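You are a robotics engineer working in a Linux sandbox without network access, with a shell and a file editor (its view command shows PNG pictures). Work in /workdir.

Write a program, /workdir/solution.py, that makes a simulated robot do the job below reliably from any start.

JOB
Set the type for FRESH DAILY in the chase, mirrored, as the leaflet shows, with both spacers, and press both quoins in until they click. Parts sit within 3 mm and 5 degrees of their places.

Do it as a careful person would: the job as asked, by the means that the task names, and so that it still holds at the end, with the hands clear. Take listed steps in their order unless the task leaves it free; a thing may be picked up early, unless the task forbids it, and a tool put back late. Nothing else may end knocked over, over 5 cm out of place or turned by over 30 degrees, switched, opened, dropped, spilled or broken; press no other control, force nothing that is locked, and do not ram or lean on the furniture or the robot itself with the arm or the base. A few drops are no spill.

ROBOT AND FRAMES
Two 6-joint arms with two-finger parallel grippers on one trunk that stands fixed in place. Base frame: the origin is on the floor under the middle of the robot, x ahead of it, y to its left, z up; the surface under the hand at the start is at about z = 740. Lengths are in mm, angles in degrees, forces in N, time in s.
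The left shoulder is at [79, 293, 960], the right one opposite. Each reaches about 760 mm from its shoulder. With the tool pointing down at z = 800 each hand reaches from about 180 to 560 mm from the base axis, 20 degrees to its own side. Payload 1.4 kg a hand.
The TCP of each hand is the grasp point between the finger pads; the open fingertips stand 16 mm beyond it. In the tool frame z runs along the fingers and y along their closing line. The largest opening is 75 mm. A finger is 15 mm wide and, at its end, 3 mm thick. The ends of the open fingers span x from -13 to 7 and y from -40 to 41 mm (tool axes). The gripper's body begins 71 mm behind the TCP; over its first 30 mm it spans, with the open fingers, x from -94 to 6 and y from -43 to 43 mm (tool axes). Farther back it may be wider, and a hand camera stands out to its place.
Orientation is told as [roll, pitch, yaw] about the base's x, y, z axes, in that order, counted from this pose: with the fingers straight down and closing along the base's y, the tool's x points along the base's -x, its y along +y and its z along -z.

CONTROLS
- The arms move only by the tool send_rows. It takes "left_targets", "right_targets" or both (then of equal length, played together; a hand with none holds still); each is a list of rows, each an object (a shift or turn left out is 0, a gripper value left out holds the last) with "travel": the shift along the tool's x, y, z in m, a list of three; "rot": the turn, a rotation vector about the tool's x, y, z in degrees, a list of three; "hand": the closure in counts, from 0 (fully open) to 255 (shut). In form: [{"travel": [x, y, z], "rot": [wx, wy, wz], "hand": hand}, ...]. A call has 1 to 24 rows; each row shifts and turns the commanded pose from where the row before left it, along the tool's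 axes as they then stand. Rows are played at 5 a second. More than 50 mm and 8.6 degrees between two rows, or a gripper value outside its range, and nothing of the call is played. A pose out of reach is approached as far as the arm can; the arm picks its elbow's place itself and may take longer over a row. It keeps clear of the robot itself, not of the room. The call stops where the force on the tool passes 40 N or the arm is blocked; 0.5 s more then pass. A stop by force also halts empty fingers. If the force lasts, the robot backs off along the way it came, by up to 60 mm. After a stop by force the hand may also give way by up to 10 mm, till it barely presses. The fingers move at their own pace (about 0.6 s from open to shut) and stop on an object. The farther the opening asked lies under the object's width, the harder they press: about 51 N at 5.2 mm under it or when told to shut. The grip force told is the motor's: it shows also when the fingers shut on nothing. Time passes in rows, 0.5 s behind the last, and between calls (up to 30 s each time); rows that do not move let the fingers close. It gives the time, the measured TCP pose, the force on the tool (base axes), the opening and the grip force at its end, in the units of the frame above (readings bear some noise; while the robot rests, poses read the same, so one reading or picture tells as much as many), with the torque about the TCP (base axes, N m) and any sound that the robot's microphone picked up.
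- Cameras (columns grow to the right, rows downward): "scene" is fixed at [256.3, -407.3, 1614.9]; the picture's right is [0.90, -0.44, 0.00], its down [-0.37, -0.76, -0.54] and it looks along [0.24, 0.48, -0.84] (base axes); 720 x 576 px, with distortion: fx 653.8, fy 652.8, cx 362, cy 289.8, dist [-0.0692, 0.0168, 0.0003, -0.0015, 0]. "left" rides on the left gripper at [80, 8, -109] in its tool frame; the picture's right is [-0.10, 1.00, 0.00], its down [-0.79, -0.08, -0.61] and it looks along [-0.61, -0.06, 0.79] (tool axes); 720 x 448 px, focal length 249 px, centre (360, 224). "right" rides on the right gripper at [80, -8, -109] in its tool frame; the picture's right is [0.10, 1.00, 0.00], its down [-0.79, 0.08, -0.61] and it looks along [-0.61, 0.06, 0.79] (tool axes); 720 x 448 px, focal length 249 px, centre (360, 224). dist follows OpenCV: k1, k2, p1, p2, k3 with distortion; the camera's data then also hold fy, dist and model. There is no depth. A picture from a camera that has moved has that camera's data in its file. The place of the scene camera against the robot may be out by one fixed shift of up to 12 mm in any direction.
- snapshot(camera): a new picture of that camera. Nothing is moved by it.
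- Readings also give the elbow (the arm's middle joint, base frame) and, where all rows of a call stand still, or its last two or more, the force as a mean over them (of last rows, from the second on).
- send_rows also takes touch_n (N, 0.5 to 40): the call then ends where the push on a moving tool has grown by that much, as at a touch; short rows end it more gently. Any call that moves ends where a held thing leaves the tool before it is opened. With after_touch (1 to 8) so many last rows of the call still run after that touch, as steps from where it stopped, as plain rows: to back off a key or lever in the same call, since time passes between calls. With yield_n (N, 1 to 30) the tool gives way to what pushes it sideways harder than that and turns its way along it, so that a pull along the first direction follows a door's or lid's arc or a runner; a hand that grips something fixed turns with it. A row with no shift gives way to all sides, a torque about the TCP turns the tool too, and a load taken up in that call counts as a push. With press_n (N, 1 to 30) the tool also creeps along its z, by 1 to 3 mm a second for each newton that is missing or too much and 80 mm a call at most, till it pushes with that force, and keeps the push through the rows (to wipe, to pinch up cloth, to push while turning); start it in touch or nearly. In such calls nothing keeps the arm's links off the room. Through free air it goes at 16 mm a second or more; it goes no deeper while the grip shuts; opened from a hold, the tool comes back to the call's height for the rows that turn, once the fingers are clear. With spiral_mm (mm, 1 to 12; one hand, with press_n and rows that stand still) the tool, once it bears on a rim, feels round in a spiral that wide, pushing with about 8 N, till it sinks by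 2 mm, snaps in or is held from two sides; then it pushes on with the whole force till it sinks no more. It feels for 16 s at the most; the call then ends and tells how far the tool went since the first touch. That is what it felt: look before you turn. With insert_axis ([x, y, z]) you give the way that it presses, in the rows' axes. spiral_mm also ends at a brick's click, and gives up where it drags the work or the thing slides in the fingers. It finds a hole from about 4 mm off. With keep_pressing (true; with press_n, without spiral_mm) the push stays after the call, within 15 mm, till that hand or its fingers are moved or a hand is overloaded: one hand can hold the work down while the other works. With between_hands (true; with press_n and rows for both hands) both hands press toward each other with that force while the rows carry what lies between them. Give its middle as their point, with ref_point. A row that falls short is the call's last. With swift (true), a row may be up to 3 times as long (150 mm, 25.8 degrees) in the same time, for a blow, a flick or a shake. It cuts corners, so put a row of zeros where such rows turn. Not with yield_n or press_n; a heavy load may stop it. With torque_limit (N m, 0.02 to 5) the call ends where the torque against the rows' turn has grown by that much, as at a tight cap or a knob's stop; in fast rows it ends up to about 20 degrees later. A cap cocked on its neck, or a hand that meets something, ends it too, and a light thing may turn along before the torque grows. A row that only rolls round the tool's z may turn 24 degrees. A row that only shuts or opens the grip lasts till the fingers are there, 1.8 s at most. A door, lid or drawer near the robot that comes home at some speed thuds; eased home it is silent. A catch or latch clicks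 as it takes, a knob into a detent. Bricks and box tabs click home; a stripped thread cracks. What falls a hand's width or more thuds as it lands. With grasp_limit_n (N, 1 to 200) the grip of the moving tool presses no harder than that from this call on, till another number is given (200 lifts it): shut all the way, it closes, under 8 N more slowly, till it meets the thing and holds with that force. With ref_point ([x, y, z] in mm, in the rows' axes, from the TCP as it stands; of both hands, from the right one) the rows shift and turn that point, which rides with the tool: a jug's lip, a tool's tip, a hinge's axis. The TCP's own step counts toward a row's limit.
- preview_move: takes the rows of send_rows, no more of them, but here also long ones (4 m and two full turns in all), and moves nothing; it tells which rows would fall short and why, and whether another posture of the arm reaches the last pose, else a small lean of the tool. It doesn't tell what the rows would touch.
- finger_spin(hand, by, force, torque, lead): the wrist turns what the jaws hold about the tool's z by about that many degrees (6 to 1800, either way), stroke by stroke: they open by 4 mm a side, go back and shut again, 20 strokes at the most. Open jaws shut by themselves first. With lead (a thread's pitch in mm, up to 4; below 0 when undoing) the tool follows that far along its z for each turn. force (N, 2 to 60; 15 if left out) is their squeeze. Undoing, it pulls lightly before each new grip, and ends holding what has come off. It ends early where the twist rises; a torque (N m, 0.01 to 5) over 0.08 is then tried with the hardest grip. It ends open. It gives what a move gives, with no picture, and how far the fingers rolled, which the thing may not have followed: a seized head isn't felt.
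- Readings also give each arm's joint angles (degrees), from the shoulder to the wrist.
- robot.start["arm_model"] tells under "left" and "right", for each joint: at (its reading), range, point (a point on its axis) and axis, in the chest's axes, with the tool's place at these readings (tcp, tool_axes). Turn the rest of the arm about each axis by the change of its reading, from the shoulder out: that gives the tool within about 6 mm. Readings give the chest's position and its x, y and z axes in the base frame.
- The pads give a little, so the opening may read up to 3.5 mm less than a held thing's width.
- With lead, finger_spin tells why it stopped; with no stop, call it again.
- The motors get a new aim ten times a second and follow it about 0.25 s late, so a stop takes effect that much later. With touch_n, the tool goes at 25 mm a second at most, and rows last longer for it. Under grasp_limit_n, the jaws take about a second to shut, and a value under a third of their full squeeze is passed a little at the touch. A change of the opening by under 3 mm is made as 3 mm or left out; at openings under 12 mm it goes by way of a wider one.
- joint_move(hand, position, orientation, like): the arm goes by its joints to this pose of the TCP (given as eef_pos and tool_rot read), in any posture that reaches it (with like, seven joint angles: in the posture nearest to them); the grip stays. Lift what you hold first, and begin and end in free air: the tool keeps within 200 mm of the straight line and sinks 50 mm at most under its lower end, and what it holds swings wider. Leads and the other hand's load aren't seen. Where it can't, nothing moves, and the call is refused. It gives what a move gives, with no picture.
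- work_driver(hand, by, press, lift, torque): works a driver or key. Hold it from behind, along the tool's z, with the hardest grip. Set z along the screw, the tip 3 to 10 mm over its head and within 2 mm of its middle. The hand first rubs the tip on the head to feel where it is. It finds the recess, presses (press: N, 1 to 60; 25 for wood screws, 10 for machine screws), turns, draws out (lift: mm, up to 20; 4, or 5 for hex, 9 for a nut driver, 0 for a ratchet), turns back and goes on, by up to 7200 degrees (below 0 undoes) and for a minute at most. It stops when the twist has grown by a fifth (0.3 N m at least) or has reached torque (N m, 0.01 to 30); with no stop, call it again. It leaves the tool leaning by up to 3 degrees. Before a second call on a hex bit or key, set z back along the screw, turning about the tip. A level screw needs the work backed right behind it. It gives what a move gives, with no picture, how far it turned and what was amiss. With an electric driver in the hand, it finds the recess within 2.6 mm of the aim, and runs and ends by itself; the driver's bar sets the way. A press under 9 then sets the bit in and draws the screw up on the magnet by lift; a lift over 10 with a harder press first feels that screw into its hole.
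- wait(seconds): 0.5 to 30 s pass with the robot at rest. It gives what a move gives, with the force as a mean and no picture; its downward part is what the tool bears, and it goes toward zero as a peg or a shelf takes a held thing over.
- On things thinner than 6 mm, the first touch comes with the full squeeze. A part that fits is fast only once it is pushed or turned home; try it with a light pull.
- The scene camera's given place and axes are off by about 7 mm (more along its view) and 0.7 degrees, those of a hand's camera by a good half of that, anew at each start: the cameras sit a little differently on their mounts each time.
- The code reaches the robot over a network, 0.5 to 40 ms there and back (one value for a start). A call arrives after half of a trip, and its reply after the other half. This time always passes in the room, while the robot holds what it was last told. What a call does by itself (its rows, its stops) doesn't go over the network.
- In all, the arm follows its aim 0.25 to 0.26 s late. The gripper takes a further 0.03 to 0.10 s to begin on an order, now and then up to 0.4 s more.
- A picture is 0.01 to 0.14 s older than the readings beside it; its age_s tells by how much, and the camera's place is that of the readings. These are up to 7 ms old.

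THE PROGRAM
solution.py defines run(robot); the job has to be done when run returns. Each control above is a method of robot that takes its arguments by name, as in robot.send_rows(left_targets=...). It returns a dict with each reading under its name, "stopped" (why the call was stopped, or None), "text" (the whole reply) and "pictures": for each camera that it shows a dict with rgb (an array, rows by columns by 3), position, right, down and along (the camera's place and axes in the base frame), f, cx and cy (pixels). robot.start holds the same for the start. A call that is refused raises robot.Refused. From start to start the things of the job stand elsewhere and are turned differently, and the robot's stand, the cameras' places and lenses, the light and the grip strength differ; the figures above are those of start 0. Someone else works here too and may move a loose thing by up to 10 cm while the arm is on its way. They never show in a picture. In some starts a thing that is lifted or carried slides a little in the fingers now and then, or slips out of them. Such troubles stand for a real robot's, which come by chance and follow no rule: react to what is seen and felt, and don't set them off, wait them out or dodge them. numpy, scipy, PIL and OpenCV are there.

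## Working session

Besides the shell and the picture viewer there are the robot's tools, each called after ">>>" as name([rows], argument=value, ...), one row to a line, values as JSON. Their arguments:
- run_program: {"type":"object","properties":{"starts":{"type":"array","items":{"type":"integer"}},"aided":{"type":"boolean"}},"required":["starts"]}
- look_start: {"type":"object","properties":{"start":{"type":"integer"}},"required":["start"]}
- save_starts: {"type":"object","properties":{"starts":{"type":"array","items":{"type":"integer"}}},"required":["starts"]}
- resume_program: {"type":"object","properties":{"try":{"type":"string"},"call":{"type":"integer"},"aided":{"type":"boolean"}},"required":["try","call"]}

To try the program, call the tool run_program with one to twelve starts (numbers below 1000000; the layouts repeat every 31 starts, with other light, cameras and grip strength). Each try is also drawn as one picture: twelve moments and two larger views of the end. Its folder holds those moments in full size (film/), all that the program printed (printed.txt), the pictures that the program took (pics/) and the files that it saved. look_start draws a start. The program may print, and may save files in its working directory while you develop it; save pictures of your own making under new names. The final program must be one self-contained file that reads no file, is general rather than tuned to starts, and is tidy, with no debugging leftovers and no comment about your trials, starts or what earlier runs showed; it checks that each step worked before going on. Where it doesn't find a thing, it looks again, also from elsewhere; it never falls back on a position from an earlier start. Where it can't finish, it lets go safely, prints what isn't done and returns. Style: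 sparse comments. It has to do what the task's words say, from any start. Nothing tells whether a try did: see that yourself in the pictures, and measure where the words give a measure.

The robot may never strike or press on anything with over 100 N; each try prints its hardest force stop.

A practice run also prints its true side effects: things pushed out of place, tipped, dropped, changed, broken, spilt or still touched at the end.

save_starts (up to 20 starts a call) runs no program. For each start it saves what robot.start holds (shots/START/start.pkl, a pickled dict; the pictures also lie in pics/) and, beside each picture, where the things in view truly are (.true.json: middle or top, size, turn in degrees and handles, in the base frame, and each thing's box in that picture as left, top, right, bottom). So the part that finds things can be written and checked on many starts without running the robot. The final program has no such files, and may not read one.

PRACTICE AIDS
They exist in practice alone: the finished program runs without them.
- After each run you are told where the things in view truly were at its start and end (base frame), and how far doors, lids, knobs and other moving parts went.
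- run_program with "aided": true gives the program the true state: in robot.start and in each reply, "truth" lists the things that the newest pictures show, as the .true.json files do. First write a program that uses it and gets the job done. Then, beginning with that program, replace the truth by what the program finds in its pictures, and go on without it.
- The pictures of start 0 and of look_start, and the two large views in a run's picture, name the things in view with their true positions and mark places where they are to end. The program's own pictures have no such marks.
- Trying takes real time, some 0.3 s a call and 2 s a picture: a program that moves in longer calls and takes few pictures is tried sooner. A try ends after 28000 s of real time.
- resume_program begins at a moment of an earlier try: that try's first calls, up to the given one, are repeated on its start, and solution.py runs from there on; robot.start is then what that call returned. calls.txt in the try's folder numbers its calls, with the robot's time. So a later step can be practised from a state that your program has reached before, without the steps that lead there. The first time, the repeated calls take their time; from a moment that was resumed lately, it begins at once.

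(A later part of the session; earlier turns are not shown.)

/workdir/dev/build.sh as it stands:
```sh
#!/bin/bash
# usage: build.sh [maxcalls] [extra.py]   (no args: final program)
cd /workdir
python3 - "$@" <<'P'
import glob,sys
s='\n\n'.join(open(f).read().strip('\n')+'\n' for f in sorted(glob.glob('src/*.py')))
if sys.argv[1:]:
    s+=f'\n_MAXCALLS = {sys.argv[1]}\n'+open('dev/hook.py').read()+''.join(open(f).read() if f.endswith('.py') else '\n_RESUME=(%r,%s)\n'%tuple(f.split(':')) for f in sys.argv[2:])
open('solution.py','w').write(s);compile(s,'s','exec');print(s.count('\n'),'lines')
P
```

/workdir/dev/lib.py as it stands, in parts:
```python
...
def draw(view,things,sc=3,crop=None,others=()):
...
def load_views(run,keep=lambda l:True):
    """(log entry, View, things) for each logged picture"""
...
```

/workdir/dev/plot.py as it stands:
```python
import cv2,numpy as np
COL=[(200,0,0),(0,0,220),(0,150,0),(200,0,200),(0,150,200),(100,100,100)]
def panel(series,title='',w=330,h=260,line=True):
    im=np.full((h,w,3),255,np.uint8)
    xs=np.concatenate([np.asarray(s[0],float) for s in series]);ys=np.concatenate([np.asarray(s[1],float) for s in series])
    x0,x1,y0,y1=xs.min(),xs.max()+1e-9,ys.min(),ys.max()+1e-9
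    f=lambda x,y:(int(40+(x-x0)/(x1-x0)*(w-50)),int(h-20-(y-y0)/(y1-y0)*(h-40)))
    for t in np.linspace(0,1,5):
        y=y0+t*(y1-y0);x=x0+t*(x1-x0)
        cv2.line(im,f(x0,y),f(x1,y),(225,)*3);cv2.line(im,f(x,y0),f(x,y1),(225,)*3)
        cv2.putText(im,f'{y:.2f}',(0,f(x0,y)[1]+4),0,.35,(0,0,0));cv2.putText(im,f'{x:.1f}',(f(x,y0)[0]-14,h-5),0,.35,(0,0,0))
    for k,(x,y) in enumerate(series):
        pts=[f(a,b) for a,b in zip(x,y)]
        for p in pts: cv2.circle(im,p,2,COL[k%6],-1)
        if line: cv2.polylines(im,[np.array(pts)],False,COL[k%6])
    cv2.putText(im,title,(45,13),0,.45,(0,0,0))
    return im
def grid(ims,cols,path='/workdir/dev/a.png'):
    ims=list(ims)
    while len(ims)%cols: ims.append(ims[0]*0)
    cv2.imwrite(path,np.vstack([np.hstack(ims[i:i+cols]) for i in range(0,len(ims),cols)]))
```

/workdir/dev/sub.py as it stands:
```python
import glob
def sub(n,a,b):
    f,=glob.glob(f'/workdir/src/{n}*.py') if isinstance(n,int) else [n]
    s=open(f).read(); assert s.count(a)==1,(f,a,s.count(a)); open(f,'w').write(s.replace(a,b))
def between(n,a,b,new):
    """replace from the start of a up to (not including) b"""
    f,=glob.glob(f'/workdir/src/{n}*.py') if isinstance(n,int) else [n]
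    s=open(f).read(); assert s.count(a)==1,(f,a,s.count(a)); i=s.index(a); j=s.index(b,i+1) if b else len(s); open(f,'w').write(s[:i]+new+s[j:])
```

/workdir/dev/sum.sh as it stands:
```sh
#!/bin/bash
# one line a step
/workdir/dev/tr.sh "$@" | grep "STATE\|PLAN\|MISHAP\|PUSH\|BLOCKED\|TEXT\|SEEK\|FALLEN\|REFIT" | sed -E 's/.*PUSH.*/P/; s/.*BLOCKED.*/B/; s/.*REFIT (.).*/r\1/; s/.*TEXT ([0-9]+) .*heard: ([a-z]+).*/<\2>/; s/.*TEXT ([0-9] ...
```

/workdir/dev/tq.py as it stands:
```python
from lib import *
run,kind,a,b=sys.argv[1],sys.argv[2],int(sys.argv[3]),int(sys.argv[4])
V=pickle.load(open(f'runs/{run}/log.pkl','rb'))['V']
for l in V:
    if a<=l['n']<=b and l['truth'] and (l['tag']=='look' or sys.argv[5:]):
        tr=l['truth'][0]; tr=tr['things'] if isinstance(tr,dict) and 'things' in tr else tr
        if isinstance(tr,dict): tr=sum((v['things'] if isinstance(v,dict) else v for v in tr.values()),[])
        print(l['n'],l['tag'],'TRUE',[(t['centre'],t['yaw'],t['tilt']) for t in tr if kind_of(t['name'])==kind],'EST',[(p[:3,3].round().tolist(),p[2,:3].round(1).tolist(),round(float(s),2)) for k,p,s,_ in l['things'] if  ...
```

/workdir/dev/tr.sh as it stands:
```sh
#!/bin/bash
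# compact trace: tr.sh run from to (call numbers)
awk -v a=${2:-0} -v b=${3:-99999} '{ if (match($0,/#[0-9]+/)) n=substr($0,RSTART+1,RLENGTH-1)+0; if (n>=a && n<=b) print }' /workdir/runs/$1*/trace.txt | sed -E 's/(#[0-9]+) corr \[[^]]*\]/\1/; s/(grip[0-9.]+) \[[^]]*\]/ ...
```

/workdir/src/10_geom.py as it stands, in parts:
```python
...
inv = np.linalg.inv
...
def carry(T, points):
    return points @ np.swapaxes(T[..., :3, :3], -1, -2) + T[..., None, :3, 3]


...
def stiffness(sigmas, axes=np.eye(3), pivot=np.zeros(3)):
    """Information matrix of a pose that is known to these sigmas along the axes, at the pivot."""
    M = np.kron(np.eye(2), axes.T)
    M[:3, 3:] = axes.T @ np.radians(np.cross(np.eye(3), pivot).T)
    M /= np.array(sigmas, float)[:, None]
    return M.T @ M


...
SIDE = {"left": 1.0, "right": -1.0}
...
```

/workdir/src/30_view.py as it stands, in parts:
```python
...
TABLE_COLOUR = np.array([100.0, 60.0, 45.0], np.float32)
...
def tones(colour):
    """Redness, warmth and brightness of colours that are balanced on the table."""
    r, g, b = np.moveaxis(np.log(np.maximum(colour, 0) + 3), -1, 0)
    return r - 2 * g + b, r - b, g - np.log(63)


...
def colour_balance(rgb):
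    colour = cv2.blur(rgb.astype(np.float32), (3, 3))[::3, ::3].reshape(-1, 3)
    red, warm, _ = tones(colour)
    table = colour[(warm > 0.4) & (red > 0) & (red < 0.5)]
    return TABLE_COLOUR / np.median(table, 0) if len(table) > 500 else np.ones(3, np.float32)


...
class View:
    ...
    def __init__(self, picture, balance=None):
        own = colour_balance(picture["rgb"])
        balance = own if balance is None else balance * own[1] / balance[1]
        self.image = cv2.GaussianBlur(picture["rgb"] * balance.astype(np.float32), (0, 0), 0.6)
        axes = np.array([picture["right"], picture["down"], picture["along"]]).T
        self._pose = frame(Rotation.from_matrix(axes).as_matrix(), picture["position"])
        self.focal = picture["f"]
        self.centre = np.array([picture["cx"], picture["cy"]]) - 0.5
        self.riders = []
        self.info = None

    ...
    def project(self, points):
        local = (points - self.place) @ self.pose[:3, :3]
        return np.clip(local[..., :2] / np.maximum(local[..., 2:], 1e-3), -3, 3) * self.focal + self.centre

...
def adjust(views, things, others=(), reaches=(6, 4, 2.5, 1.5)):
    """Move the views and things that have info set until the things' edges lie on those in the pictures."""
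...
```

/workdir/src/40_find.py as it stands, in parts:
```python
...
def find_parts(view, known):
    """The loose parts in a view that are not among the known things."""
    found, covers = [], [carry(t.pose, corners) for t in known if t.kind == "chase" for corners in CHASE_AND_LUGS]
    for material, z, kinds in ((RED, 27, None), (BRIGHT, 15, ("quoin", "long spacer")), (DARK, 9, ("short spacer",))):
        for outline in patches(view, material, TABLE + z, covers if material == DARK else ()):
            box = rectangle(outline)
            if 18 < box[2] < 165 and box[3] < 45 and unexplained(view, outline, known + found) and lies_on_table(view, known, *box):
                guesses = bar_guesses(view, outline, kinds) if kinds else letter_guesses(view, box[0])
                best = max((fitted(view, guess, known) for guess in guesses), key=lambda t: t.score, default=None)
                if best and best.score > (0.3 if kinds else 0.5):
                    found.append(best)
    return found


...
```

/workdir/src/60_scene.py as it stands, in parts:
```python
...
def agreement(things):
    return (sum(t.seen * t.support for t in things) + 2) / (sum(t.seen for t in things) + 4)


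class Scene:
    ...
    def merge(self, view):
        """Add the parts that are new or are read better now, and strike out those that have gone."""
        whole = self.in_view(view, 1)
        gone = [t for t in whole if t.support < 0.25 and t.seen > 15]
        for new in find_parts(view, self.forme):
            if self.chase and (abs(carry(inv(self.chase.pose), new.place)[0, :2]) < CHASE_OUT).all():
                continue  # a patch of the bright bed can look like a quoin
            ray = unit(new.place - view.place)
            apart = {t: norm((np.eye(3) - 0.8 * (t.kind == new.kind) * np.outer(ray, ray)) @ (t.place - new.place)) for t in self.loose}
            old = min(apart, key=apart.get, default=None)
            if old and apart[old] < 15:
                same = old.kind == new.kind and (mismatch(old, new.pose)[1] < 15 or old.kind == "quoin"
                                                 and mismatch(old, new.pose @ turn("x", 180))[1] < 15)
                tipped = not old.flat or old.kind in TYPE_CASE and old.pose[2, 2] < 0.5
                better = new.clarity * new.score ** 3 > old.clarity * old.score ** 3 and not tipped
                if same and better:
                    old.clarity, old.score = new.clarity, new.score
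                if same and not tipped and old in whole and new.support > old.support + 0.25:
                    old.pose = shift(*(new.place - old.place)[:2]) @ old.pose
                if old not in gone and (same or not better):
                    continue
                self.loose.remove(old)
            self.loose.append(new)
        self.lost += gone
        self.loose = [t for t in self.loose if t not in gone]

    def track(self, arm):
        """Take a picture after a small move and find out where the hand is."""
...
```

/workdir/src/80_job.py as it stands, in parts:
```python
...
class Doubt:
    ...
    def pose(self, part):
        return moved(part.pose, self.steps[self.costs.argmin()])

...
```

View /workdir/dev/a.png

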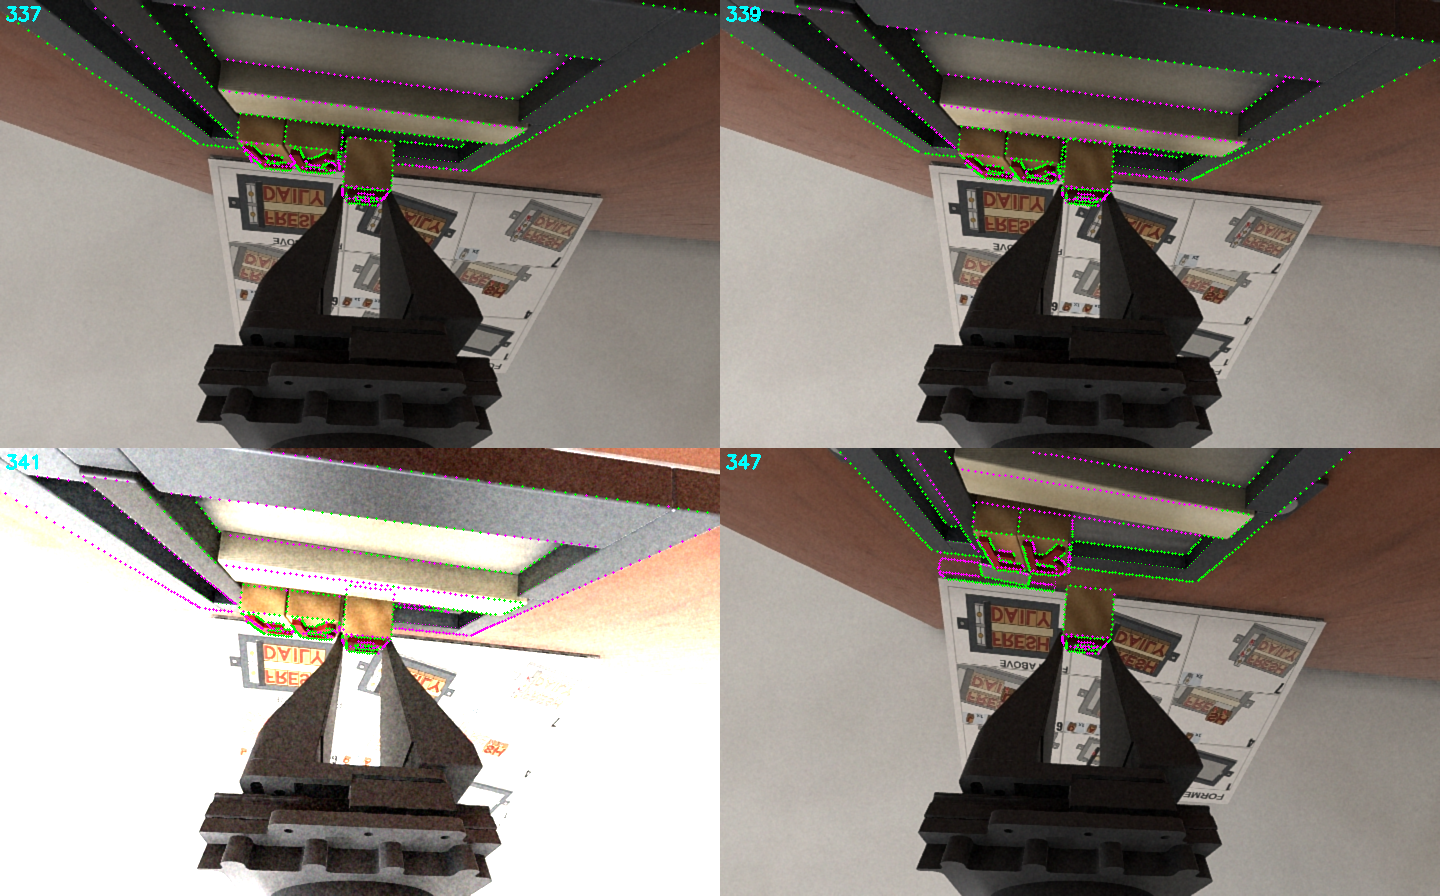

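```bash
cd /workdir; cat > dev/tgain.py <<'P'
from lib import *
def gain2(rgb,bal):
    colour = cv2.blur(rgb.astype(np.float32), (3, 3))[::3, ::3].reshape(-1, 3)*bal
    red, warm, _ = tones(colour)
    table = colour[(warm > 0.4) & (red > 0) & (red < 0.5)]
    return TABLE_COLOUR[1] / np.median(table[:,1]) if len(table) > 500 else np.nan
for run in sorted(glob.glob('runs/02[789]*')):
    for h in SIDE:
        fs=sorted(glob.glob(f'{run}/pics/*_{h}.png'),key=lambda f:int(os.path.basename(f).split('_')[0]))
        ims=[cv2.imread(f)[...,::-1] for f in fs[::2]]
        bal=colour_balance(ims[0])
        g=np.array([colour_balance(i)[1]/bal[1] for i in ims]);g2=np.array([gain2(i,bal) for i in ims])
        m=np.array([i.mean() for i in ims])
        print(run[5:],h[0],bal,'gain',np.percentile(g,[0,5,50,95,100]),'pre',np.nanpercentile(g2,[0,50,100]),np.isnan(g2).sum(),'mean',np.percentile(m,[0,50,100]).round())
P
python3 dev/tgain.py
cat > dev/tphantom.py <<'P'
from lib import *
for run in sorted(glob.glob('runs/%s*'%sys.argv[1])):
    if not os.path.exists(f'{run}/log.pkl'): continue
    V=[l for l in pickle.load(open(f'{run}/log.pkl','rb'))['V'] if l['tag']=='look'];ex=collections.defaultdict(list)
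    for l in V:
        c=collections.Counter([t[0] for t in l['things']]+([l['held'][0]] if l['held'] else []))
        for k,n in c.items():
            if n>1+(k=='quoin'): ex[k].append(l['n'])
    print(run[5:],len(V),{k:(v[0],v[-1],len(v)) for k,v in ex.items()})
P
python3 dev/tphantom.py '02[5679]'
```

```text
027_start13 l [0.95 0.93 0.99] gain [0.88 0.96 1.08 1.22 1.61] pre [0.89 1.08 1.61] 0 mean [ 68.  86. 109.]
027_start13 r [0.98 1.   1.09] gain [0.65 0.87 0.99 1.25 1.4 ] pre [0.65 0.98 1.41] 0 mean [ 73.  85. 110.]
027_start14 l [1.04 0.96 0.96] gain [0.81 0.83 0.96 1.16 1.33] pre [0.8  0.95 1.31] 0 mean [ 79.  99. 135.]
027_start14 r [1.38 1.17 1.15] gain [0.56 0.78 0.96 1.09 1.14] pre [0.56 0.95 1.13] 0 mean [ 71.  83. 112.]
027_start15 l [0.93 0.87 0.87] gain [0.82 0.85 1.03 1.32 1.32] pre [0.82 1.02 1.33] 0 mean [ 84.  93. 105.]
027_start15 r [1.26 1.18 1.19] gain [0.59 0.78 0.97 1.11 1.3 ] pre [0.59 0.96 1.25] 0 mean [ 58.  74. 100.]
027_start16 l [0.93 0.93 0.98] gain [0.67 0.75 0.94 1.13 1.26] pre [0.67 0.94 1.26] 0 mean [ 78.  95. 122.]
027_start16 r [0.95 0.89 0.89] gain [0.93 0.97 1.06 1.23 1.36] pre [0.92 1.05 1.33] 0 mean [ 64.  87. 118.]
027_start17 l [1.62 1.53 1.59] gain [0.52 0.66 0.85 0.97 1.08] pre [0.52 0.84 1.08] 0 mean [57. 72. 98.]
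027_start17 r [1.27 1.17 1.18] gain [0.63 0.73 0.88 0.98 1.05] pre [0.63 0.87 1.04] 0 mean [ 68.  83. 112.]
027_start23 l [1.02 0.98 0.97] gain [0.59 0.66 0.97 3.3  3.73] pre [0.59 0.96 3.63] 0 mean [ 87. 103. 135.]
027_start23 r [0.9  0.85 0.85] gain [0.84 0.97 1.09 1.25 1.77] pre [0.84 1.09 1.67] 0 mean [ 71.  94. 134.]
028_start143 l [0.99 0.9  0.88] gain [0.83 0.84 0.96 1.21 1.3 ] pre [0.82 0.94 1.28] 0 mean [ 84. 100. 121.]
028_start143 r [1.21 1.12 1.11] gain [0.5  0.67 0.93 1.07 1.11] pre [0.5  0.92 1.1 ] 0 mean [ 67.  84. 115.]
028_start144 l [1.24 1.24 1.33] gain [0.7  0.75 0.85 1.11 1.24] pre [0.71 0.86 1.26] 0 mean [ 69.  88. 105.]
028_start144 r [1.25 1.11 1.08] gain [0.67 0.82 0.95 1.16 3.13] pre [0.64 0.93 1.23] 0 mean [ 69.  89. 107.]
028_start145 l [0.82 0.77 0.75] gain [0.74 0.89 1.1  1.2  1.42] pre [0.74 1.08 1.28] 0 mean [ 86. 103. 124.]
028_start145 r [1.06 1.04 1.02] gain [0.6  0.7  0.86 1.   1.09] pre [0.6  0.86 1.09] 0 mean [ 80.  92. 117.]
028_start150 l [0.94 0.87 0.91] gain [0.59 0.77 0.96 1.12 1.17] pre [0.58 0.95 1.16] 0 mean [ 93. 110. 138.]
028_start150 r [1.02 0.99 1.05] gain [0.69 0.79 0.92 1.15 1.29] pre [0.69 0.92 1.31] 0 mean [ 76.  99. 123.]
028_start151 l [0.92 0.89 0.91] gain [0.67 0.92 1.04 1.21 1.29] pre [0.67 1.04 1.29] 0 mean [ 73.  94. 119.]
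028_start151 r [1.3  1.21 1.23] gain [0.77 0.86 1.   1.11 1.19] pre [0.75 0.99 1.15] 0 mean [ 59.  74. 104.]
028_start154 l [1.03 0.91 0.85] gain [0.71 0.77 0.95 1.06 1.07] pre [0.7  0.89 1.04] 0 mean [ 78. 101. 128.]
028_start154 r [1.52 1.42 1.41] gain [0.48 0.51 0.78 1.   1.09] pre [0.47 0.78 1.07] 0 mean [ 54.  77. 105.]
029_start0 l [1.11 1.09 1.13] gain [0.63 0.77 1.   1.22 1.27] pre [0.63 1.   1.27] 0 mean [ 64.  85. 106.]
029_start0 r [1.07 0.99 0.98] gain [0.88 0.92 1.03 1.21 1.32] pre [0.88 1.02 1.31] 0 mean [ 68.  86. 115.]
029_start11 l [1.02 1.08 1.16] gain [0.62 0.7  0.81 1.09 1.25] pre [0.63 0.79 1.23] 0 mean [ 76. 102. 126.]
029_start11 r [1.13 1.05 1.07] gain [0.76 0.85 0.95 1.08 1.24] pre [0.75 0.95 1.24] 0 mean [ 68.  86. 111.]
029_start144 l [1.24 1.24 1.33] gain [0.61 0.74 0.85 1.04 1.19] pre [0.62 0.86 1.2 ] 0 mean [ 69.  85. 103.]
029_start144 r [1.25 1.11 1.08] gain [0.65 0.82 0.95 1.09 3.32] pre [0.62 0.92 1.11] 0 mean [ 73.  87. 107.]
029_start29 l [1.27 1.21 1.25] gain [0.67 0.87 0.99 1.26 1.27] pre [0.67 0.99 1.27] 0 mean [ 66.  81. 105.]
029_start29 r [1.08 0.99 1.01] gain [0.55 0.87 1.   1.15 1.33] pre [0.55 0.99 1.28] 0 mean [ 68.  87. 128.]
025_start2 70 {}
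025_start3 154 {}
025_start4 168 {'A': (6, 8, 2)}
025_start5 71 {}
025_start7 74 {}
025_start8 85 {}
026_start10 98 {'L': (16, 20, 3), 'quoin': (1626, 1735, 8)}
026_start12 80 {'quoin': (449, 504, 6)}
026_start23 680 {'A': (44, 44, 1), 'R': (510, 1997, 603)}
026_start24 95 {}
026_start3 86 {}
026_start9 76 {'F': (6, 8, 2), 'L': (42, 229, 18)}
027_start13 83 {}
027_start14 74 {'quoin': (126, 715, 47)}
027_start15 83 {'quoin': (154, 186, 4)}
027_start16 85 {'quoin': (407, 440, 4)}
027_start17 69 {'L': (6, 6, 1)}
027_start23 99 {'P': (20, 29, 4), 'T': (41, 71, 2)}
029_start0 90 {'quoin': (654, 728, 2)}
029_start11 88 {'quoin': (628, 659, 4), 'I': (825, 883, 7)}
029_start144 85 {'short spacer': (347, 815, 33)}
029_start29 89 {'quoin': (502, 505, 2)}
```

```bash
cd /workdir; cat > dev/tph2.py <<'P'
from lib import *
ims=[]
for run,kind,n in [('027_start14','quoin',126),('027_start15','quoin',154),('027_start16','quoin',407),('026_start12','quoin',449),('029_start0','quoin',654),('029_start29','quoin',502),('029_start11','I',825),('026_start9','L',42),('026_start10','quoin',1626)]:
    for l,v,ts in load_views('runs/'+run,lambda l:l['n']==n):
        t=[t for t in ts if t.kind==kind][-1]
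        print(run,kind,carry(inv(ts[0].pose),t.place)[0],t.pose[2,:3],[round(float(x[2]),2) for x in l['things'] if x[0]==kind])
        im=draw(v,[t],1).copy();cv2.circle(im,tuple(v.project(t.place).astype(int)),35,(255,255,0));ims.append(cv2.resize(im,(540,336)))
grid(ims,3)
for run,h in (('027_start23','left'),('029_start144','right')):
    out=[]
    for l,v,ts in load_views('runs/'+run,lambda l:l['arm']==h and l['held'] is not None):
        g=v.image.mean()
        if g>200:
            im=v.image;pose=v.pose;r=[]
            for target in (80,100,120,150,g):
                v.image=im*np.float32(target/g);v.pose=pose;v.info=stiffness([2.5,2.5,2.5,.6,.6,.6]);adjust([v],ts[:l['nforme']],[],(7,4,2.5,1.5));r.append(agreement(ts[:l['nforme']]))
            out.append(r+[g])
    print(run,len(out),np.mean(out,0))
P
python3 dev/tph2.py
```

```text
027_start14 quoin [  -1.34 -113.28   19.  ] [-1. -0.  0.] [0.73, 0.15, 0.44]
027_start15 quoin [   4.05 -107.3    19.  ] [-1. -0.  0.] [0.59, 0.49, 0.42]
027_start16 quoin [  -9.74 -110.48   19.  ] [-1. -0. -0.] [0.17, 0.48, 0.48]
026_start12 quoin [ -2.27 142.94  19.  ] [-1.  0.  0.] [0.55, 0.43, 0.39]
029_start0 quoin [-33.95  49.41  12.  ] [-0.  0.  1.] [0.53, 0.68, 0.34]
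029_start29 quoin [  -6.54 -106.82   19.  ] [-1. -0. -0.] [0.23, 0.09, 0.42]
029_start11 I [-185.6  -191.01   13.8 ] [0. 0. 1.] [0.0, 0.42]
026_start9 L [102.02 259.02  13.8 ] [-0.  0.  1.] [0.55, 0.3]
026_start10 quoin [-237.11 -104.75   12.  ] [-0.  0.  1.] [0.54, 0.57, 0.34]
027_start23 16 [  0.59   0.54   0.53   0.47   0.44 357.85]
029_start144 4 [  0.63   0.59   0.59   0.58   0.48 305.01]
```

View /workdir/dev/a.png

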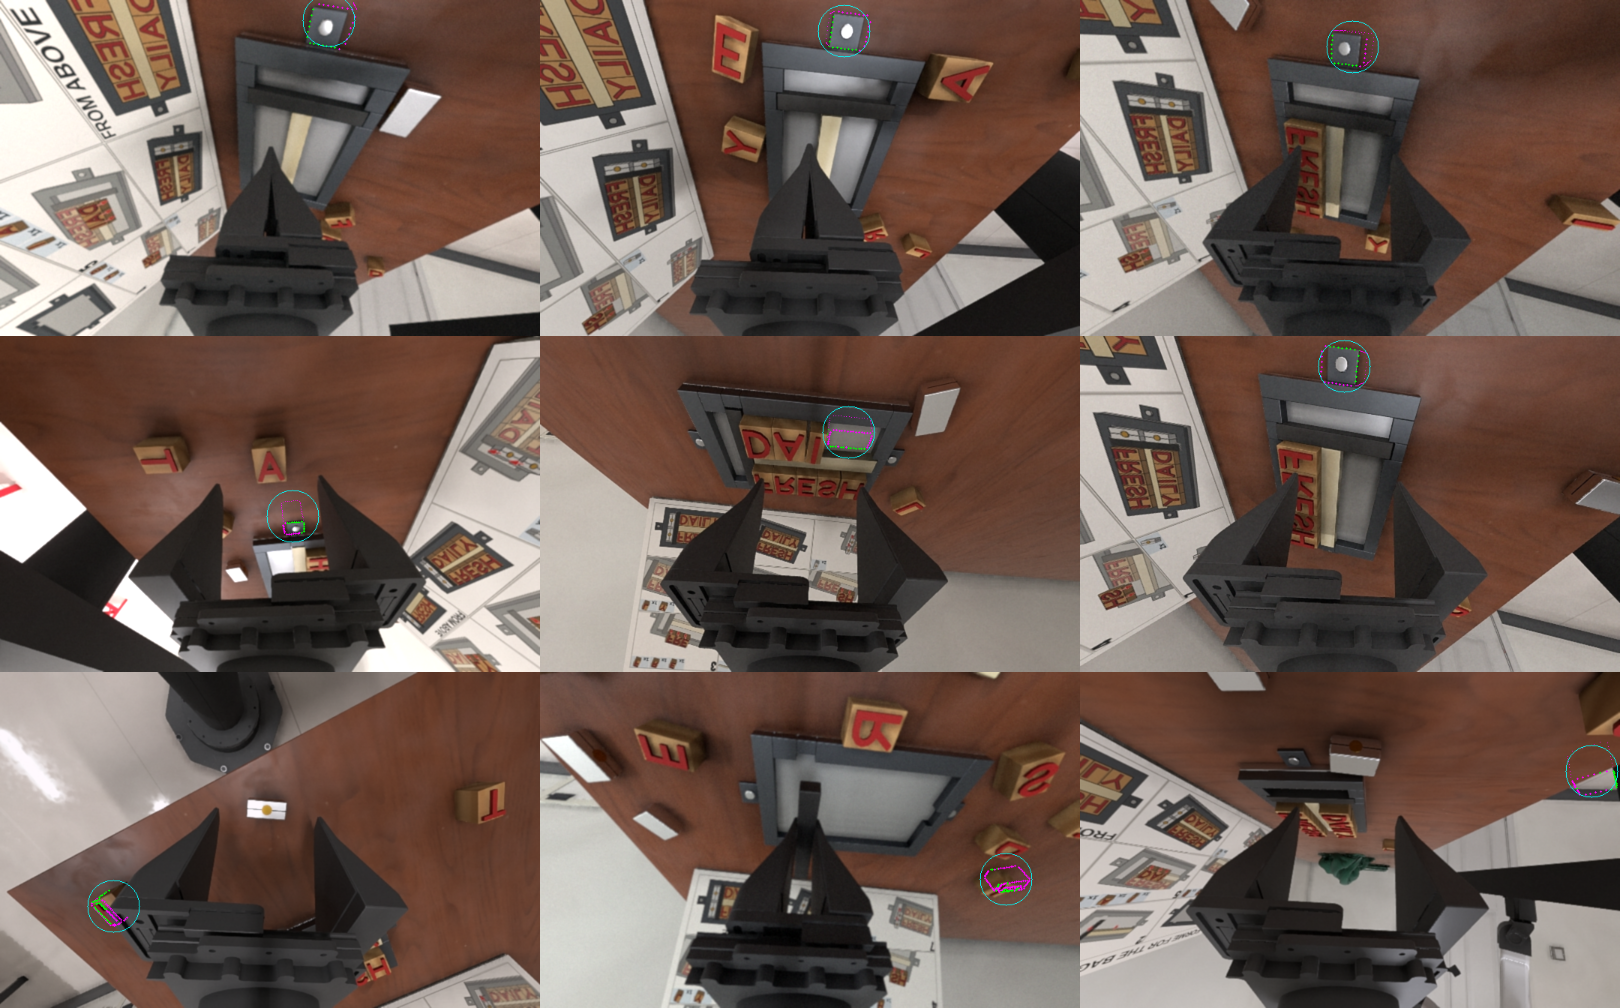

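```bash
cd /workdir; python3 - <<'P'
import sys; sys.path.insert(0,'dev')
from sub import *
sub(40,'if best and best.score > (0.3 if kinds else 0.5):','if best and best.score > (0.3 if kinds and abs(best.pose[2, 0]) < 0.5 else 0.5):')
sub(30,'''        balance = own if balance is None else balance * own[1] / balance[1]
''','''        if balance is None:
            balance = own
        elif own[1] < 1.7 * balance[1]:  # any darker, and it was the table's mirror image
            balance = balance * own[1] / balance[1]
''')
sub(60,'''        self.lost += gone
        self.loose = [t for t in self.loose if t not in gone]
''','''        self.lost += gone
        spacers = [t.kind for t in self.placed if "spacer" in t.kind]
        self.loose = [t for t in self.loose if t not in gone and t.kind not in spacers]
''')
P
sed -n '/def merge/,/def track/p' src/60_scene.py; mkdir -p bak/030; cp src/* bak/030/; bash dev/build.sh 2200
```

```text
    def merge(self, view):
        """Add the parts that are new or are read better now, and strike out those that have gone."""
        whole = self.in_view(view, 1)
        gone = [t for t in whole if t.support < 0.25 and t.seen > 15]
        for new in find_parts(view, self.forme):
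            if self.chase and (abs(carry(inv(self.chase.pose), new.place)[0, :2]) < CHASE_OUT).all():
                continue  # a patch of the bright bed can look like a quoin
            ray = unit(new.place - view.place)
            apart = {t: norm((np.eye(3) - 0.8 * (t.kind == new.kind) * np.outer(ray, ray)) @ (t.place - new.place)) for t in self.loose}
            old = min(apart, key=apart.get, default=None)
            if old and apart[old] < 15:
                same = old.kind == new.kind and (mismatch(old, new.pose)[1] < 15 or old.kind == "quoin"
                                                 and mismatch(old, new.pose @ turn("x", 180))[1] < 15)
                tipped = not old.flat or old.kind in TYPE_CASE and old.pose[2, 2] < 0.5
                better = new.clarity * new.score ** 3 > old.clarity * old.score ** 3 and not tipped
                if same and better:
                    old.clarity, old.score = new.clarity, new.score
                if same and not tipped and old in whole and new.support > old.support + 0.25:
                    old.pose = shift(*(new.place - old.place)[:2]) @ old.pose
                if old not in gone and (same or not better):
                    continue
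                self.loose.remove(old)
            self.loose.append(new)
        self.lost += gone
        spacers = [t.kind for t in self.placed if "spacer" in t.kind]
        self.loose = [t for t in self.loose if t not in gone and t.kind not in spacers]

    def track(self, arm):
2227 lines
```

>>> run_program(starts=[51,54,57,34,32,37], aided=true)

```text
start 51: the program ran to its end; ended at 1217 s after 1166 calls; force stops 0; side effects: none; picture: runs/030_start51/film.png
truly, at the start (base frame, mm): letter f block middle [704.0, -214.0, 754.0], turned 79.0 degrees; letter r block middle [558.0, 189.0, 754.0], turned 78.0 degrees; letter e block middle [583.0, -211.0, 754.0], turned -77.0 degrees; letter s block middle [525.0, 106.0, 754.0], turned 20.0 degrees; letter h block middle [586.0, 320.0, 754.0], turned 98.0 degrees; letter d block middle [378.0, -36.0, 754.0], turned -24.0 degrees; letter a block middle [469.0, 100.0, 754.0], turned 143.0 degrees; letter i block middle [378.0, -156.0, 754.0], turned 95.0 degrees; letter l block middle [361.0, 239.0, 754.0], turned 75.0 degrees; letter y block middle [494.0, 344.0, 754.0], turned -120.0 degrees; long spacer middle [496.0, -165.0, 746.0], turned -110.0 degrees; short spacer middle [462.0, -12.0, 746.0], turned -38.0 degrees; spring quoin middle [681.0, -80.0, 749.0], turned -13.0 degrees; spring quoin middle [502.0, -284.0, 749.0], turned -103.0 degrees; letter t block middle [470.0, 207.0, 754.0], turned -96.0 degrees; letter p block middle [395.0, -198.0, 754.0], turned -90.0 degrees
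truly, at the end (base frame, mm): letter f block middle [618.0, -63.0, 762.0], turned -90.0 degrees; letter r block middle [618.0, -39.0, 762.0], turned -90.0 degrees; letter e block middle [618.0, -14.0, 762.0], turned -90.0 degrees; letter s block middle [618.0, 10.0, 762.0], turned 90.0 degrees; letter h block middle [618.0, 36.0, 762.0], turned 90.0 degrees; letter d block middle [563.0, -60.0, 762.0], turned -90.0 degrees; letter a block middle [562.0, -32.0, 762.0], turned -90.0 degrees; letter i block middle [563.0, -10.0, 762.0], turned 90.0 degrees; letter l block middle [562.0, 9.0, 762.0], turned -90.0 degrees; letter y block middle [563.0, 36.0, 762.0], turned -90.0 degrees; long spacer middle [591.0, -8.0, 754.0], turned -90.0 degrees; short spacer middle [589.0, -81.0, 754.0], turned -90.0 degrees; spring quoin middle [567.0, -98.0, 760.0], turned 89.0 degrees; spring quoin middle [613.0, -98.0, 760.0], turned -90.0 degrees; letter p block middle [395.0, -198.0, 754.0], turned -90.0 degrees; green work t-shirt middle [635.0, 603.0, 781.0], its own corners (two of the hem, then the upper outer ends) [[499.0, 647.0, 742.0], [635.0, 621.0, 741.0], [549.0, 526.0, 743.0], [565.0, 682.0, 741.0]], the middle of its top edge [774.0, 594.0, 749.0], 13% lying open
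Trying again: quoin is no longer where it was
Trying again: stopped in row 8 (right hand): the held thing left the tool; the commanded pose is now the measured one
cpu 137

start 54: the program ran to its end; ended at 1022 s after 924 calls; force stops 0; side effects: none; picture: runs/030_start54/film.png
truly, at the start (base frame, mm): letter f block middle [432.0, -79.0, 754.0], turned 28.0 degrees; letter r block middle [659.0, 93.0, 754.0], turned -109.0 degrees; letter e block middle [676.0, -85.0, 754.0], turned -20.0 degrees; letter s block middle [541.0, 225.0, 754.0], turned 28.0 degrees; letter h block middle [362.0, 128.0, 754.0], turned 159.0 degrees; letter d block middle [473.0, 109.0, 754.0], turned 29.0 degrees; letter a block middle [394.0, 253.0, 754.0], turned -151.0 degrees; letter i block middle [653.0, -243.0, 754.0], turned 98.0 degrees; letter l block middle [492.0, -98.0, 754.0], turned -85.0 degrees; letter y block middle [619.0, 194.0, 754.0], turned -97.0 degrees; long spacer middle [502.0, -195.0, 746.0], turned -10.0 degrees; short spacer middle [381.0, 21.0, 746.0], turned 141.0 degrees; spring quoin middle [522.0, -263.0, 749.0], turned -147.0 degrees; spring quoin middle [351.0, -146.0, 749.0], turned -85.0 degrees; letter t block middle [470.0, 207.0, 754.0], turned -96.0 degrees; letter p block middle [395.0, -198.0, 754.0], turned -90.0 degrees
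truly, at the end (base frame, mm): letter f block middle [618.0, -63.0, 762.0], turned -90.0 degrees; letter r block middle [618.0, -39.0, 762.0], turned -90.0 degrees; letter e block middle [618.0, -14.0, 762.0], turned -90.0 degrees; letter s block middle [618.0, 10.0, 762.0], turned 90.0 degrees; letter h block middle [618.0, 37.0, 762.0], turned -90.0 degrees; letter d block middle [563.0, -60.0, 762.0], turned -90.0 degrees; letter a block middle [562.0, -32.0, 762.0], turned -90.0 degrees; letter i block middle [563.0, -10.0, 762.0], turned 90.0 degrees; letter l block middle [563.0, 9.0, 762.0], turned -90.0 degrees; letter y block middle [563.0, 35.0, 762.0], turned -91.0 degrees; long spacer middle [591.0, -8.0, 754.0], turned 90.0 degrees; short spacer middle [590.0, -81.0, 755.0], turned -106.0 degrees; spring quoin middle [613.0, -98.0, 760.0], turned -90.0 degrees; spring quoin middle [567.0, -98.0, 760.0], turned 90.0 degrees; letter p block middle [395.0, -198.0, 754.0], turned -90.0 degrees; letter t block middle [470.0, 207.0, 754.0], turned -96.0 degrees
Trying again: stopped in row 9 (right hand): the held thing left the tool; the commanded pose is now the measured one
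cpu 72

start 57: the program ran to its end; ended at 1526 s after 1411 calls; force stops 0; side effects: none; picture: runs/030_start57/film.png
truly, at the start (base frame, mm): letter f block middle [416.0, -130.0, 754.0], turned -65.0 degrees; letter r block middle [681.0, 172.0, 754.0], turned -57.0 degrees; letter e block middle [530.0, -166.0, 754.0], turned -133.0 degrees; letter s block middle [560.0, 99.0, 754.0], turned 82.0 degrees; letter h block middle [680.0, -52.0, 754.0], turned 135.0 degrees; letter d block middle [454.0, 92.0, 754.0], turned -55.0 degrees; letter a block middle [397.0, 94.0, 754.0], turned 0.0 degrees; letter i block middle [527.0, -224.0, 754.0], turned 51.0 degrees; letter l block middle [539.0, 175.0, 754.0], turned -91.0 degrees; letter y block middle [693.0, 89.0, 754.0], turned -41.0 degrees; long spacer middle [435.0, -25.0, 746.0], turned -112.0 degrees; short spacer middle [505.0, -8.0, 746.0], turned -5.0 degrees; spring quoin middle [468.0, 149.0, 749.0], turned 121.0 degrees; spring quoin middle [469.0, -171.0, 749.0], turned -11.0 degrees; letter p block middle [395.0, -198.0, 754.0], turned -90.0 degrees; letter t block middle [470.0, 207.0, 754.0], turned -96.0 degrees
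truly, at the end (base frame, mm): letter f block middle [618.0, -63.0, 762.0], turned -90.0 degrees; letter r block middle [618.0, -39.0, 762.0], turned -90.0 degrees; letter e block middle [618.0, -14.0, 762.0], turned -90.0 degrees; letter s block middle [618.0, 11.0, 762.0], turned 90.0 degrees; letter h block middle [618.0, 37.0, 762.0], turned 90.0 degrees; letter d block middle [563.0, -60.0, 762.0], turned -90.0 degrees; letter a block middle [562.0, -32.0, 762.0], turned -90.0 degrees; letter i block middle [564.0, -10.0, 762.0], turned 90.0 degrees; letter l block middle [563.0, 9.0, 762.0], turned -90.0 degrees; letter y block middle [563.0, 36.0, 762.0], turned -90.0 degrees; long spacer middle [591.0, -8.0, 754.0], turned -90.0 degrees; short spacer middle [591.0, -81.0, 754.0], turned -90.0 degrees; spring quoin middle [567.0, -98.0, 760.0], turned 89.0 degrees; spring quoin middle [613.0, -98.0, 760.0], turned -90.0 degrees; letter p block middle [395.0, -198.0, 754.0], turned -90.0 degrees; letter t block middle [470.0, 207.0, 754.0], turned -96.0 degrees
Trying again: long spacer would not go in
Trying again: quoin is no longer where it was
Trying again: quoin is no longer where it was
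Trying again: quoin is no longer where it was
Trying again: the fingers did not get round quoin
Trying again: quoin has shifted in the fingers
Trying again: the picture does not show what it should
Trying again: the picture does not show what it should
cpu 168

start 34: the program ran to its end; ended at 1335 s after 1327 calls; force stops 0; side effects: none; picture: runs/030_start34/film.png
truly, at the start (base frame, mm): letter f block middle [601.0, -206.0, 754.0], turned 85.0 degrees; letter r block middle [582.0, 275.0, 754.0], turned -88.0 degrees; letter e block middle [489.0, -245.0, 754.0], turned 123.0 degrees; letter s block middle [396.0, 43.0, 754.0], turned -80.0 degrees; letter h block middle [404.0, 120.0, 754.0], turned 132.0 degrees; letter d block middle [354.0, 308.0, 754.0], turned -113.0 degrees; letter a block middle [685.0, 243.0, 754.0], turned -154.0 degrees; letter i block middle [549.0, -270.0, 754.0], turned 141.0 degrees; letter l block middle [460.0, -15.0, 754.0], turned -72.0 degrees; letter y block middle [597.0, 200.0, 754.0], turned 66.0 degrees; long spacer middle [416.0, -147.0, 746.0], turned -178.0 degrees; short spacer middle [408.0, -42.0, 746.0], turned -171.0 degrees; spring quoin middle [496.0, -70.0, 749.0], turned 2.0 degrees; spring quoin middle [521.0, -144.0, 749.0], turned 75.0 degrees; letter t block middle [470.0, 207.0, 754.0], turned -96.0 degrees; letter p block middle [395.0, -198.0, 754.0], turned -90.0 degrees
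truly, at the end (base frame, mm): letter f block middle [618.0, -63.0, 762.0], turned -90.0 degrees; letter r block middle [618.0, -39.0, 762.0], turned -90.0 degrees; letter e block middle [618.0, -14.0, 762.0], turned -90.0 degrees; letter s block middle [618.0, 10.0, 762.0], turned -90.0 degrees; letter h block middle [618.0, 37.0, 762.0], turned 90.0 degrees; letter d block middle [563.0, -60.0, 762.0], turned -90.0 degrees; letter a block middle [564.0, -32.0, 762.0], turned -90.0 degrees; letter i block middle [563.0, -10.0, 762.0], turned 90.0 degrees; letter l block middle [563.0, 9.0, 762.0], turned -90.0 degrees; letter y block middle [564.0, 35.0, 762.0], turned -90.0 degrees; long spacer middle [591.0, -8.0, 754.0], turned 90.0 degrees; short spacer middle [590.0, -81.0, 754.0], turned 90.0 degrees; spring quoin middle [613.0, -98.0, 760.0], turned 90.0 degrees; spring quoin middle [567.0, -98.0, 760.0], turned 89.0 degrees; letter p block middle [395.0, -198.0, 754.0], turned -90.0 degrees; letter t block middle [470.0, 207.0, 754.0], turned -96.0 degrees
Trying again: long spacer would not go in
Trying again: long spacer would not go in
Trying again: the picture does not show what it should
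cpu 103

start 32: the program ran to its end; ended at 994 s after 900 calls; force stops 0; side effects: none; picture: runs/030_start32/film.png
truly, at the start (base frame, mm): letter f block middle [454.0, -251.0, 754.0], turned -113.0 degrees; letter r block middle [433.0, 247.0, 754.0], turned -179.0 degrees; letter e block middle [514.0, -252.0, 754.0], turned -137.0 degrees; letter s block middle [374.0, -200.0, 754.0], turned 8.0 degrees; letter h block middle [508.0, -136.0, 754.0], turned -159.0 degrees; letter d block middle [577.0, 21.0, 754.0], turned -12.0 degrees; letter a block middle [382.0, 20.0, 754.0], turned 165.0 degrees; letter i block middle [591.0, -283.0, 754.0], turned 96.0 degrees; letter l block middle [539.0, 192.0, 754.0], turned 157.0 degrees; letter y block middle [528.0, 256.0, 754.0], turned -40.0 degrees; long spacer middle [435.0, -357.0, 746.0], turned -18.0 degrees; short spacer middle [414.0, 144.0, 746.0], turned -174.0 degrees; spring quoin middle [453.0, -78.0, 749.0], turned -70.0 degrees; spring quoin middle [549.0, -339.0, 749.0], turned -100.0 degrees; letter t block middle [470.0, 107.0, 754.0], turned -96.0 degrees; letter p block middle [395.0, -298.0, 754.0], turned -90.0 degrees
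truly, at the end (base frame, mm): letter f block middle [618.0, -163.0, 762.0], turned -90.0 degrees; letter r block middle [618.0, -139.0, 762.0], turned -90.0 degrees; letter e block middle [618.0, -114.0, 762.0], turned -90.0 degrees; letter s block middle [618.0, -90.0, 762.0], turned -90.0 degrees; letter h block middle [618.0, -63.0, 762.0], turned -90.0 degrees; letter d block middle [562.0, -161.0, 762.0], turned -90.0 degrees; letter a block middle [562.0, -132.0, 762.0], turned -90.0 degrees; letter i block middle [562.0, -110.0, 762.0], turned 90.0 degrees; letter l block middle [562.0, -91.0, 762.0], turned -90.0 degrees; letter y block middle [563.0, -65.0, 762.0], turned -90.0 degrees; long spacer middle [591.0, -108.0, 754.0], turned -90.0 degrees; short spacer middle [590.0, -181.0, 754.0], turned -90.0 degrees; spring quoin middle [613.0, -198.0, 760.0], turned 91.0 degrees; spring quoin middle [567.0, -198.0, 760.0], turned -90.0 degrees; letter p block middle [395.0, -298.0, 754.0], turned -90.0 degrees; green work t-shirt middle [635.0, 503.0, 781.0], its own corners (two of the hem, then the upper outer ends) [[499.0, 547.0, 742.0], [635.0, 521.0, 741.0], [549.0, 426.0, 743.0], [565.0, 581.0, 741.0]], the middle of its top edge [774.0, 494.0, 749.0], 13% lying open
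cpu 73

start 37: the program ran to its end; ended at 1142 s after 993 calls; force stops 0; side effects: none; picture: runs/030_start37/film.png
truly, at the start (base frame, mm): letter f block middle [460.0, -339.0, 754.0], turned -38.0 degrees; letter r block middle [353.0, 228.0, 754.0], turned -142.0 degrees; letter e block middle [603.0, -310.0, 754.0], turned 35.0 degrees; letter s block middle [408.0, 85.0, 754.0], turned 6.0 degrees; letter h block middle [467.0, 72.0, 754.0], turned -72.0 degrees; letter d block middle [408.0, 171.0, 754.0], turned 167.0 degrees; letter a block middle [645.0, 49.0, 754.0], turned -53.0 degrees; letter i block middle [645.0, -206.0, 754.0], turned 96.0 degrees; letter l block middle [431.0, 244.0, 754.0], turned -120.0 degrees; letter y block middle [573.0, 191.0, 754.0], turned 54.0 degrees; long spacer middle [447.0, -127.0, 746.0], turned -83.0 degrees; short spacer middle [503.0, -62.0, 746.0], turned 0.0 degrees; spring quoin middle [536.0, 37.0, 749.0], turned 4.0 degrees; spring quoin middle [379.0, -135.0, 749.0], turned 79.0 degrees; letter p block middle [395.0, -248.0, 754.0], turned -90.0 degrees; letter t block middle [470.0, 157.0, 754.0], turned -96.0 degrees
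truly, at the end (base frame, mm): letter f block middle [618.0, -113.0, 762.0], turned -90.0 degrees; letter r block middle [618.0, -89.0, 762.0], turned -90.0 degrees; letter e block middle [618.0, -64.0, 762.0], turned -90.0 degrees; letter s block middle [618.0, -40.0, 762.0], turned -90.0 degrees; letter h block middle [618.0, -13.0, 762.0], turned -90.0 degrees; letter d block middle [564.0, -111.0, 762.0], turned -90.0 degrees; letter a block middle [562.0, -82.0, 762.0], turned -90.0 degrees; letter i block middle [563.0, -60.0, 762.0], turned 90.0 degrees; letter l block middle [562.0, -41.0, 762.0], turned -90.0 degrees; letter y block middle [563.0, -15.0, 762.0], turned -90.0 degrees; long spacer middle [591.0, -58.0, 754.0], turned 90.0 degrees; short spacer middle [591.0, -131.0, 754.0], turned -90.0 degrees; spring quoin middle [567.0, -148.0, 760.0], turned 90.0 degrees; spring quoin middle [613.0, -148.0, 760.0], turned 90.0 degrees; letter p block middle [395.0, -248.0, 754.0], turned -90.0 degrees; letter t block middle [470.0, 157.0, 754.0], turned -96.0 degrees
cpu 83
```

```bash
cd /workdir; W=170 dev/sum.sh 030_start54 | head -9; python3 dev/tq.py 030_start54 "short spacer" 20 130 | cut -c1-150; cat > dev/topen.py <<'P'
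from lib import *
for run in sorted(glob.glob('runs/0[23]*')):
    if not os.path.exists(f'{run}/log.pkl') or run<'runs/024': continue
    V=pickle.load(open(f'{run}/log.pkl','rb'))['V'];out=[]
    for k,g in itertools.groupby(V,lambda l:(l['held'] and l['held'][0],l['arm'],l['opening']<3)):
        o=[l['opening'] for l in g]
        if k[0] and 'spacer' in k[0] or k[2]: out.append(f"{(k[0] or '0')[0]}{k[1][0]}{min(o):.1f}"+(f"-{max(o):.1f}" if max(o)>min(o)+.15 else ''))
    print(run[5:],' '.join(list(dict.fromkeys(out))[:8]))
P
python3 dev/topen.py
```

```text
2 
22 short spacer rw14 20>20 377,23>586,-77 <37 stopped in row 9 (rhand): the held thing lthe tool; the comma> !! play stopped in row 9 (rhand): the held thing lthe  
44 
44 short spacer rw14 20>20 405,-11>586,-77 SEEK-SEAT s True 
80 SEEK quoin [519 -251.1 750.5] 
84 P 
101 long spacer rw18 0>0 499,-191>400,30 ; rw18 -20>-20/8 400,30>586,-4 
124 long spacer rw18 -20>-20/8 398,30>586,-4 SEEK-SEAT l True 
20 look TRUE [([381.0, 21.0, 746.0], 141.0, 0)] EST [([377.0, 24.0, 746.0], [0.0, 0.0, 1.0], 0.68)]
22 look TRUE [([381.0, 21.0, 746.0], 141.0, 0)] EST [([377.0, 24.0, 746.0], [0.0, 0.0, 1.0], 0.71)]
26 look TRUE [([381.0, 21.0, 746.0], 141.0, 0)] EST [([377.0, 23.0, 746.0], [0.0, 0.0, 1.0], 0.86)]
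44 look TRUE [([409.0, -15.0, 747.0], -46.0, 90)] EST [([406.0, -12.0, 746.0], [0.0, -0.0, 1.0], 0.5)]
47 look TRUE [([409.0, -15.0, 747.0], -46.0, 90)] EST [([406.0, -12.0, 746.0], [0.0, -0.0, 1.0], 0.74)]
57 look TRUE [([586.0, -78.0, 799.0], -55.0, 90)] EST []
77 look TRUE [([590.0, -82.0, 755.0], 93.0, 90)] EST [([587.0, -78.0, 754.0], [0.0, 0.0, 1.0], 0.51)]
80 look TRUE [([590.0, -82.0, 755.0], 93.0, 90)] EST [([586.0, -78.0, 754.0], [0.0, -0.0, 1.0], 0.71)]
84 look TRUE [([590.0, -82.0, 755.0], 93.0, 90)] EST [([586.0, -77.0, 754.0], [0.0, -0.0, 1.0], 0.0)]
89 look TRUE [([590.0, -82.0, 755.0], 93.0, 90)] EST [([586.0, -77.0, 754.0], [0.0, -0.0, 1.0], 0.64)]
101 look TRUE [([590.0, -83.0, 755.0], 74.0, 90)] EST [([586.0, -77.0, 754.0], [0.0, -0.0, 1.0], 0.34)]
104 look TRUE [([590.0, -83.0, 755.0], 74.0, 90)] EST [([586.0, -78.0, 754.0], [0.0, 0.0, 1.0], 0.63)]
114 look TRUE [([590.0, -83.0, 755.0], 74.0, 90)] EST [([586.0, -78.0, 754.0], [0.0, 0.0, 1.0], 0.0)]
124 look TRUE [([590.0, -83.0, 755.0], 74.0, 90)] EST [([586.0, -78.0, 754.0], [0.0, 0.0, 1.0], 0.0)]
128 look TRUE [([590.0, -83.0, 755.0], 74.0, 90)] EST [([586.0, -78.0, 754.0], [0.0, 0.0, 1.0], 0.0)]
024_start1 sr12.7 lr17.0 0r0.0
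024_start22 sr12.9 lr16.9 0r0.0 0l0.0
024_start25 sl12.9 0l0.0 ll17.0 0r0.0
024_start28 sl12.7 sr13.0 lr16.9 0l0.0 0r0.0
024_start3 sr12.6 lr17.0 ll17.0 0l0.0 0r0.0
024_start6 sr12.9 0r0.0 lr17.2 0l0.0
025_start2 sl12.8 lr17.0 ll17.0 0l0.0 0r0.0
025_start3 sr13.0 0r0.0 lr17.0 ll17.0 0l0.0
025_start4 sr13.0 0l0.0 ll17.0 0r0.0
025_start5 sr12.9 0r0.0 lr17.1 0l0.0
025_start7 sl12.7 ll17.0 0r0.0
025_start8 sr12.9 0r0.0 lr17.0
026_start10 sr12.9 lr16.9 0r0.0 ll16.9
026_start12 sr13.0 0l0.0 ll16.9 0r0.0
026_start23 sr12.8 0r0.0 lr16.9
026_start24 sr13.0 ll16.9 0l0.0 0r0.0
026_start3 sr13.0 0r0.0 lr17.0 ll17.0 0l0.0
026_start9 sr13.0 0r0.0 lr16.8 0l0.0
027_start13 sr12.8 lr17.0 0l0.0 0r0.0
027_start14 sr13.0 0r0.0 lr16.9 0l0.0
027_start15 sl12.6 sr12.9 0r0.0 lr17.0
027_start16 sr12.9 0r0.0 lr17.0 0l0.0
027_start17 sr12.8 ll16.8 0r0.0
027_start23 sr12.8 lr16.9 lr16.9-17.1 0l0.0 0r0.0
029_start0 sl12.9 sr12.9 lr17.0 0l0.0 0r0.0
029_start11 sr12.8 lr17.0 0r0.0 0l0.0
029_start144 sr12.8 lr17.0 0r0.0 0l0.0
029_start29 sr12.9 lr16.8 0r0.0
030_start32 sl12.8 sr12.8 lr17.0 0r0.0
030_start34 sr12.7 0r0.0 lr16.9 ll16.9 0l0.0
030_start37 sr12.7 lr17.0 0l0.0 0r0.0
030_start51 sr13.0 lr17.0 0l0.0 0r0.0
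030_start54 sr11.9 0r0.0 lr16.9 0l0.0
030_start57 sr13.0 ll17.1 0r0.0 0l0.0
```

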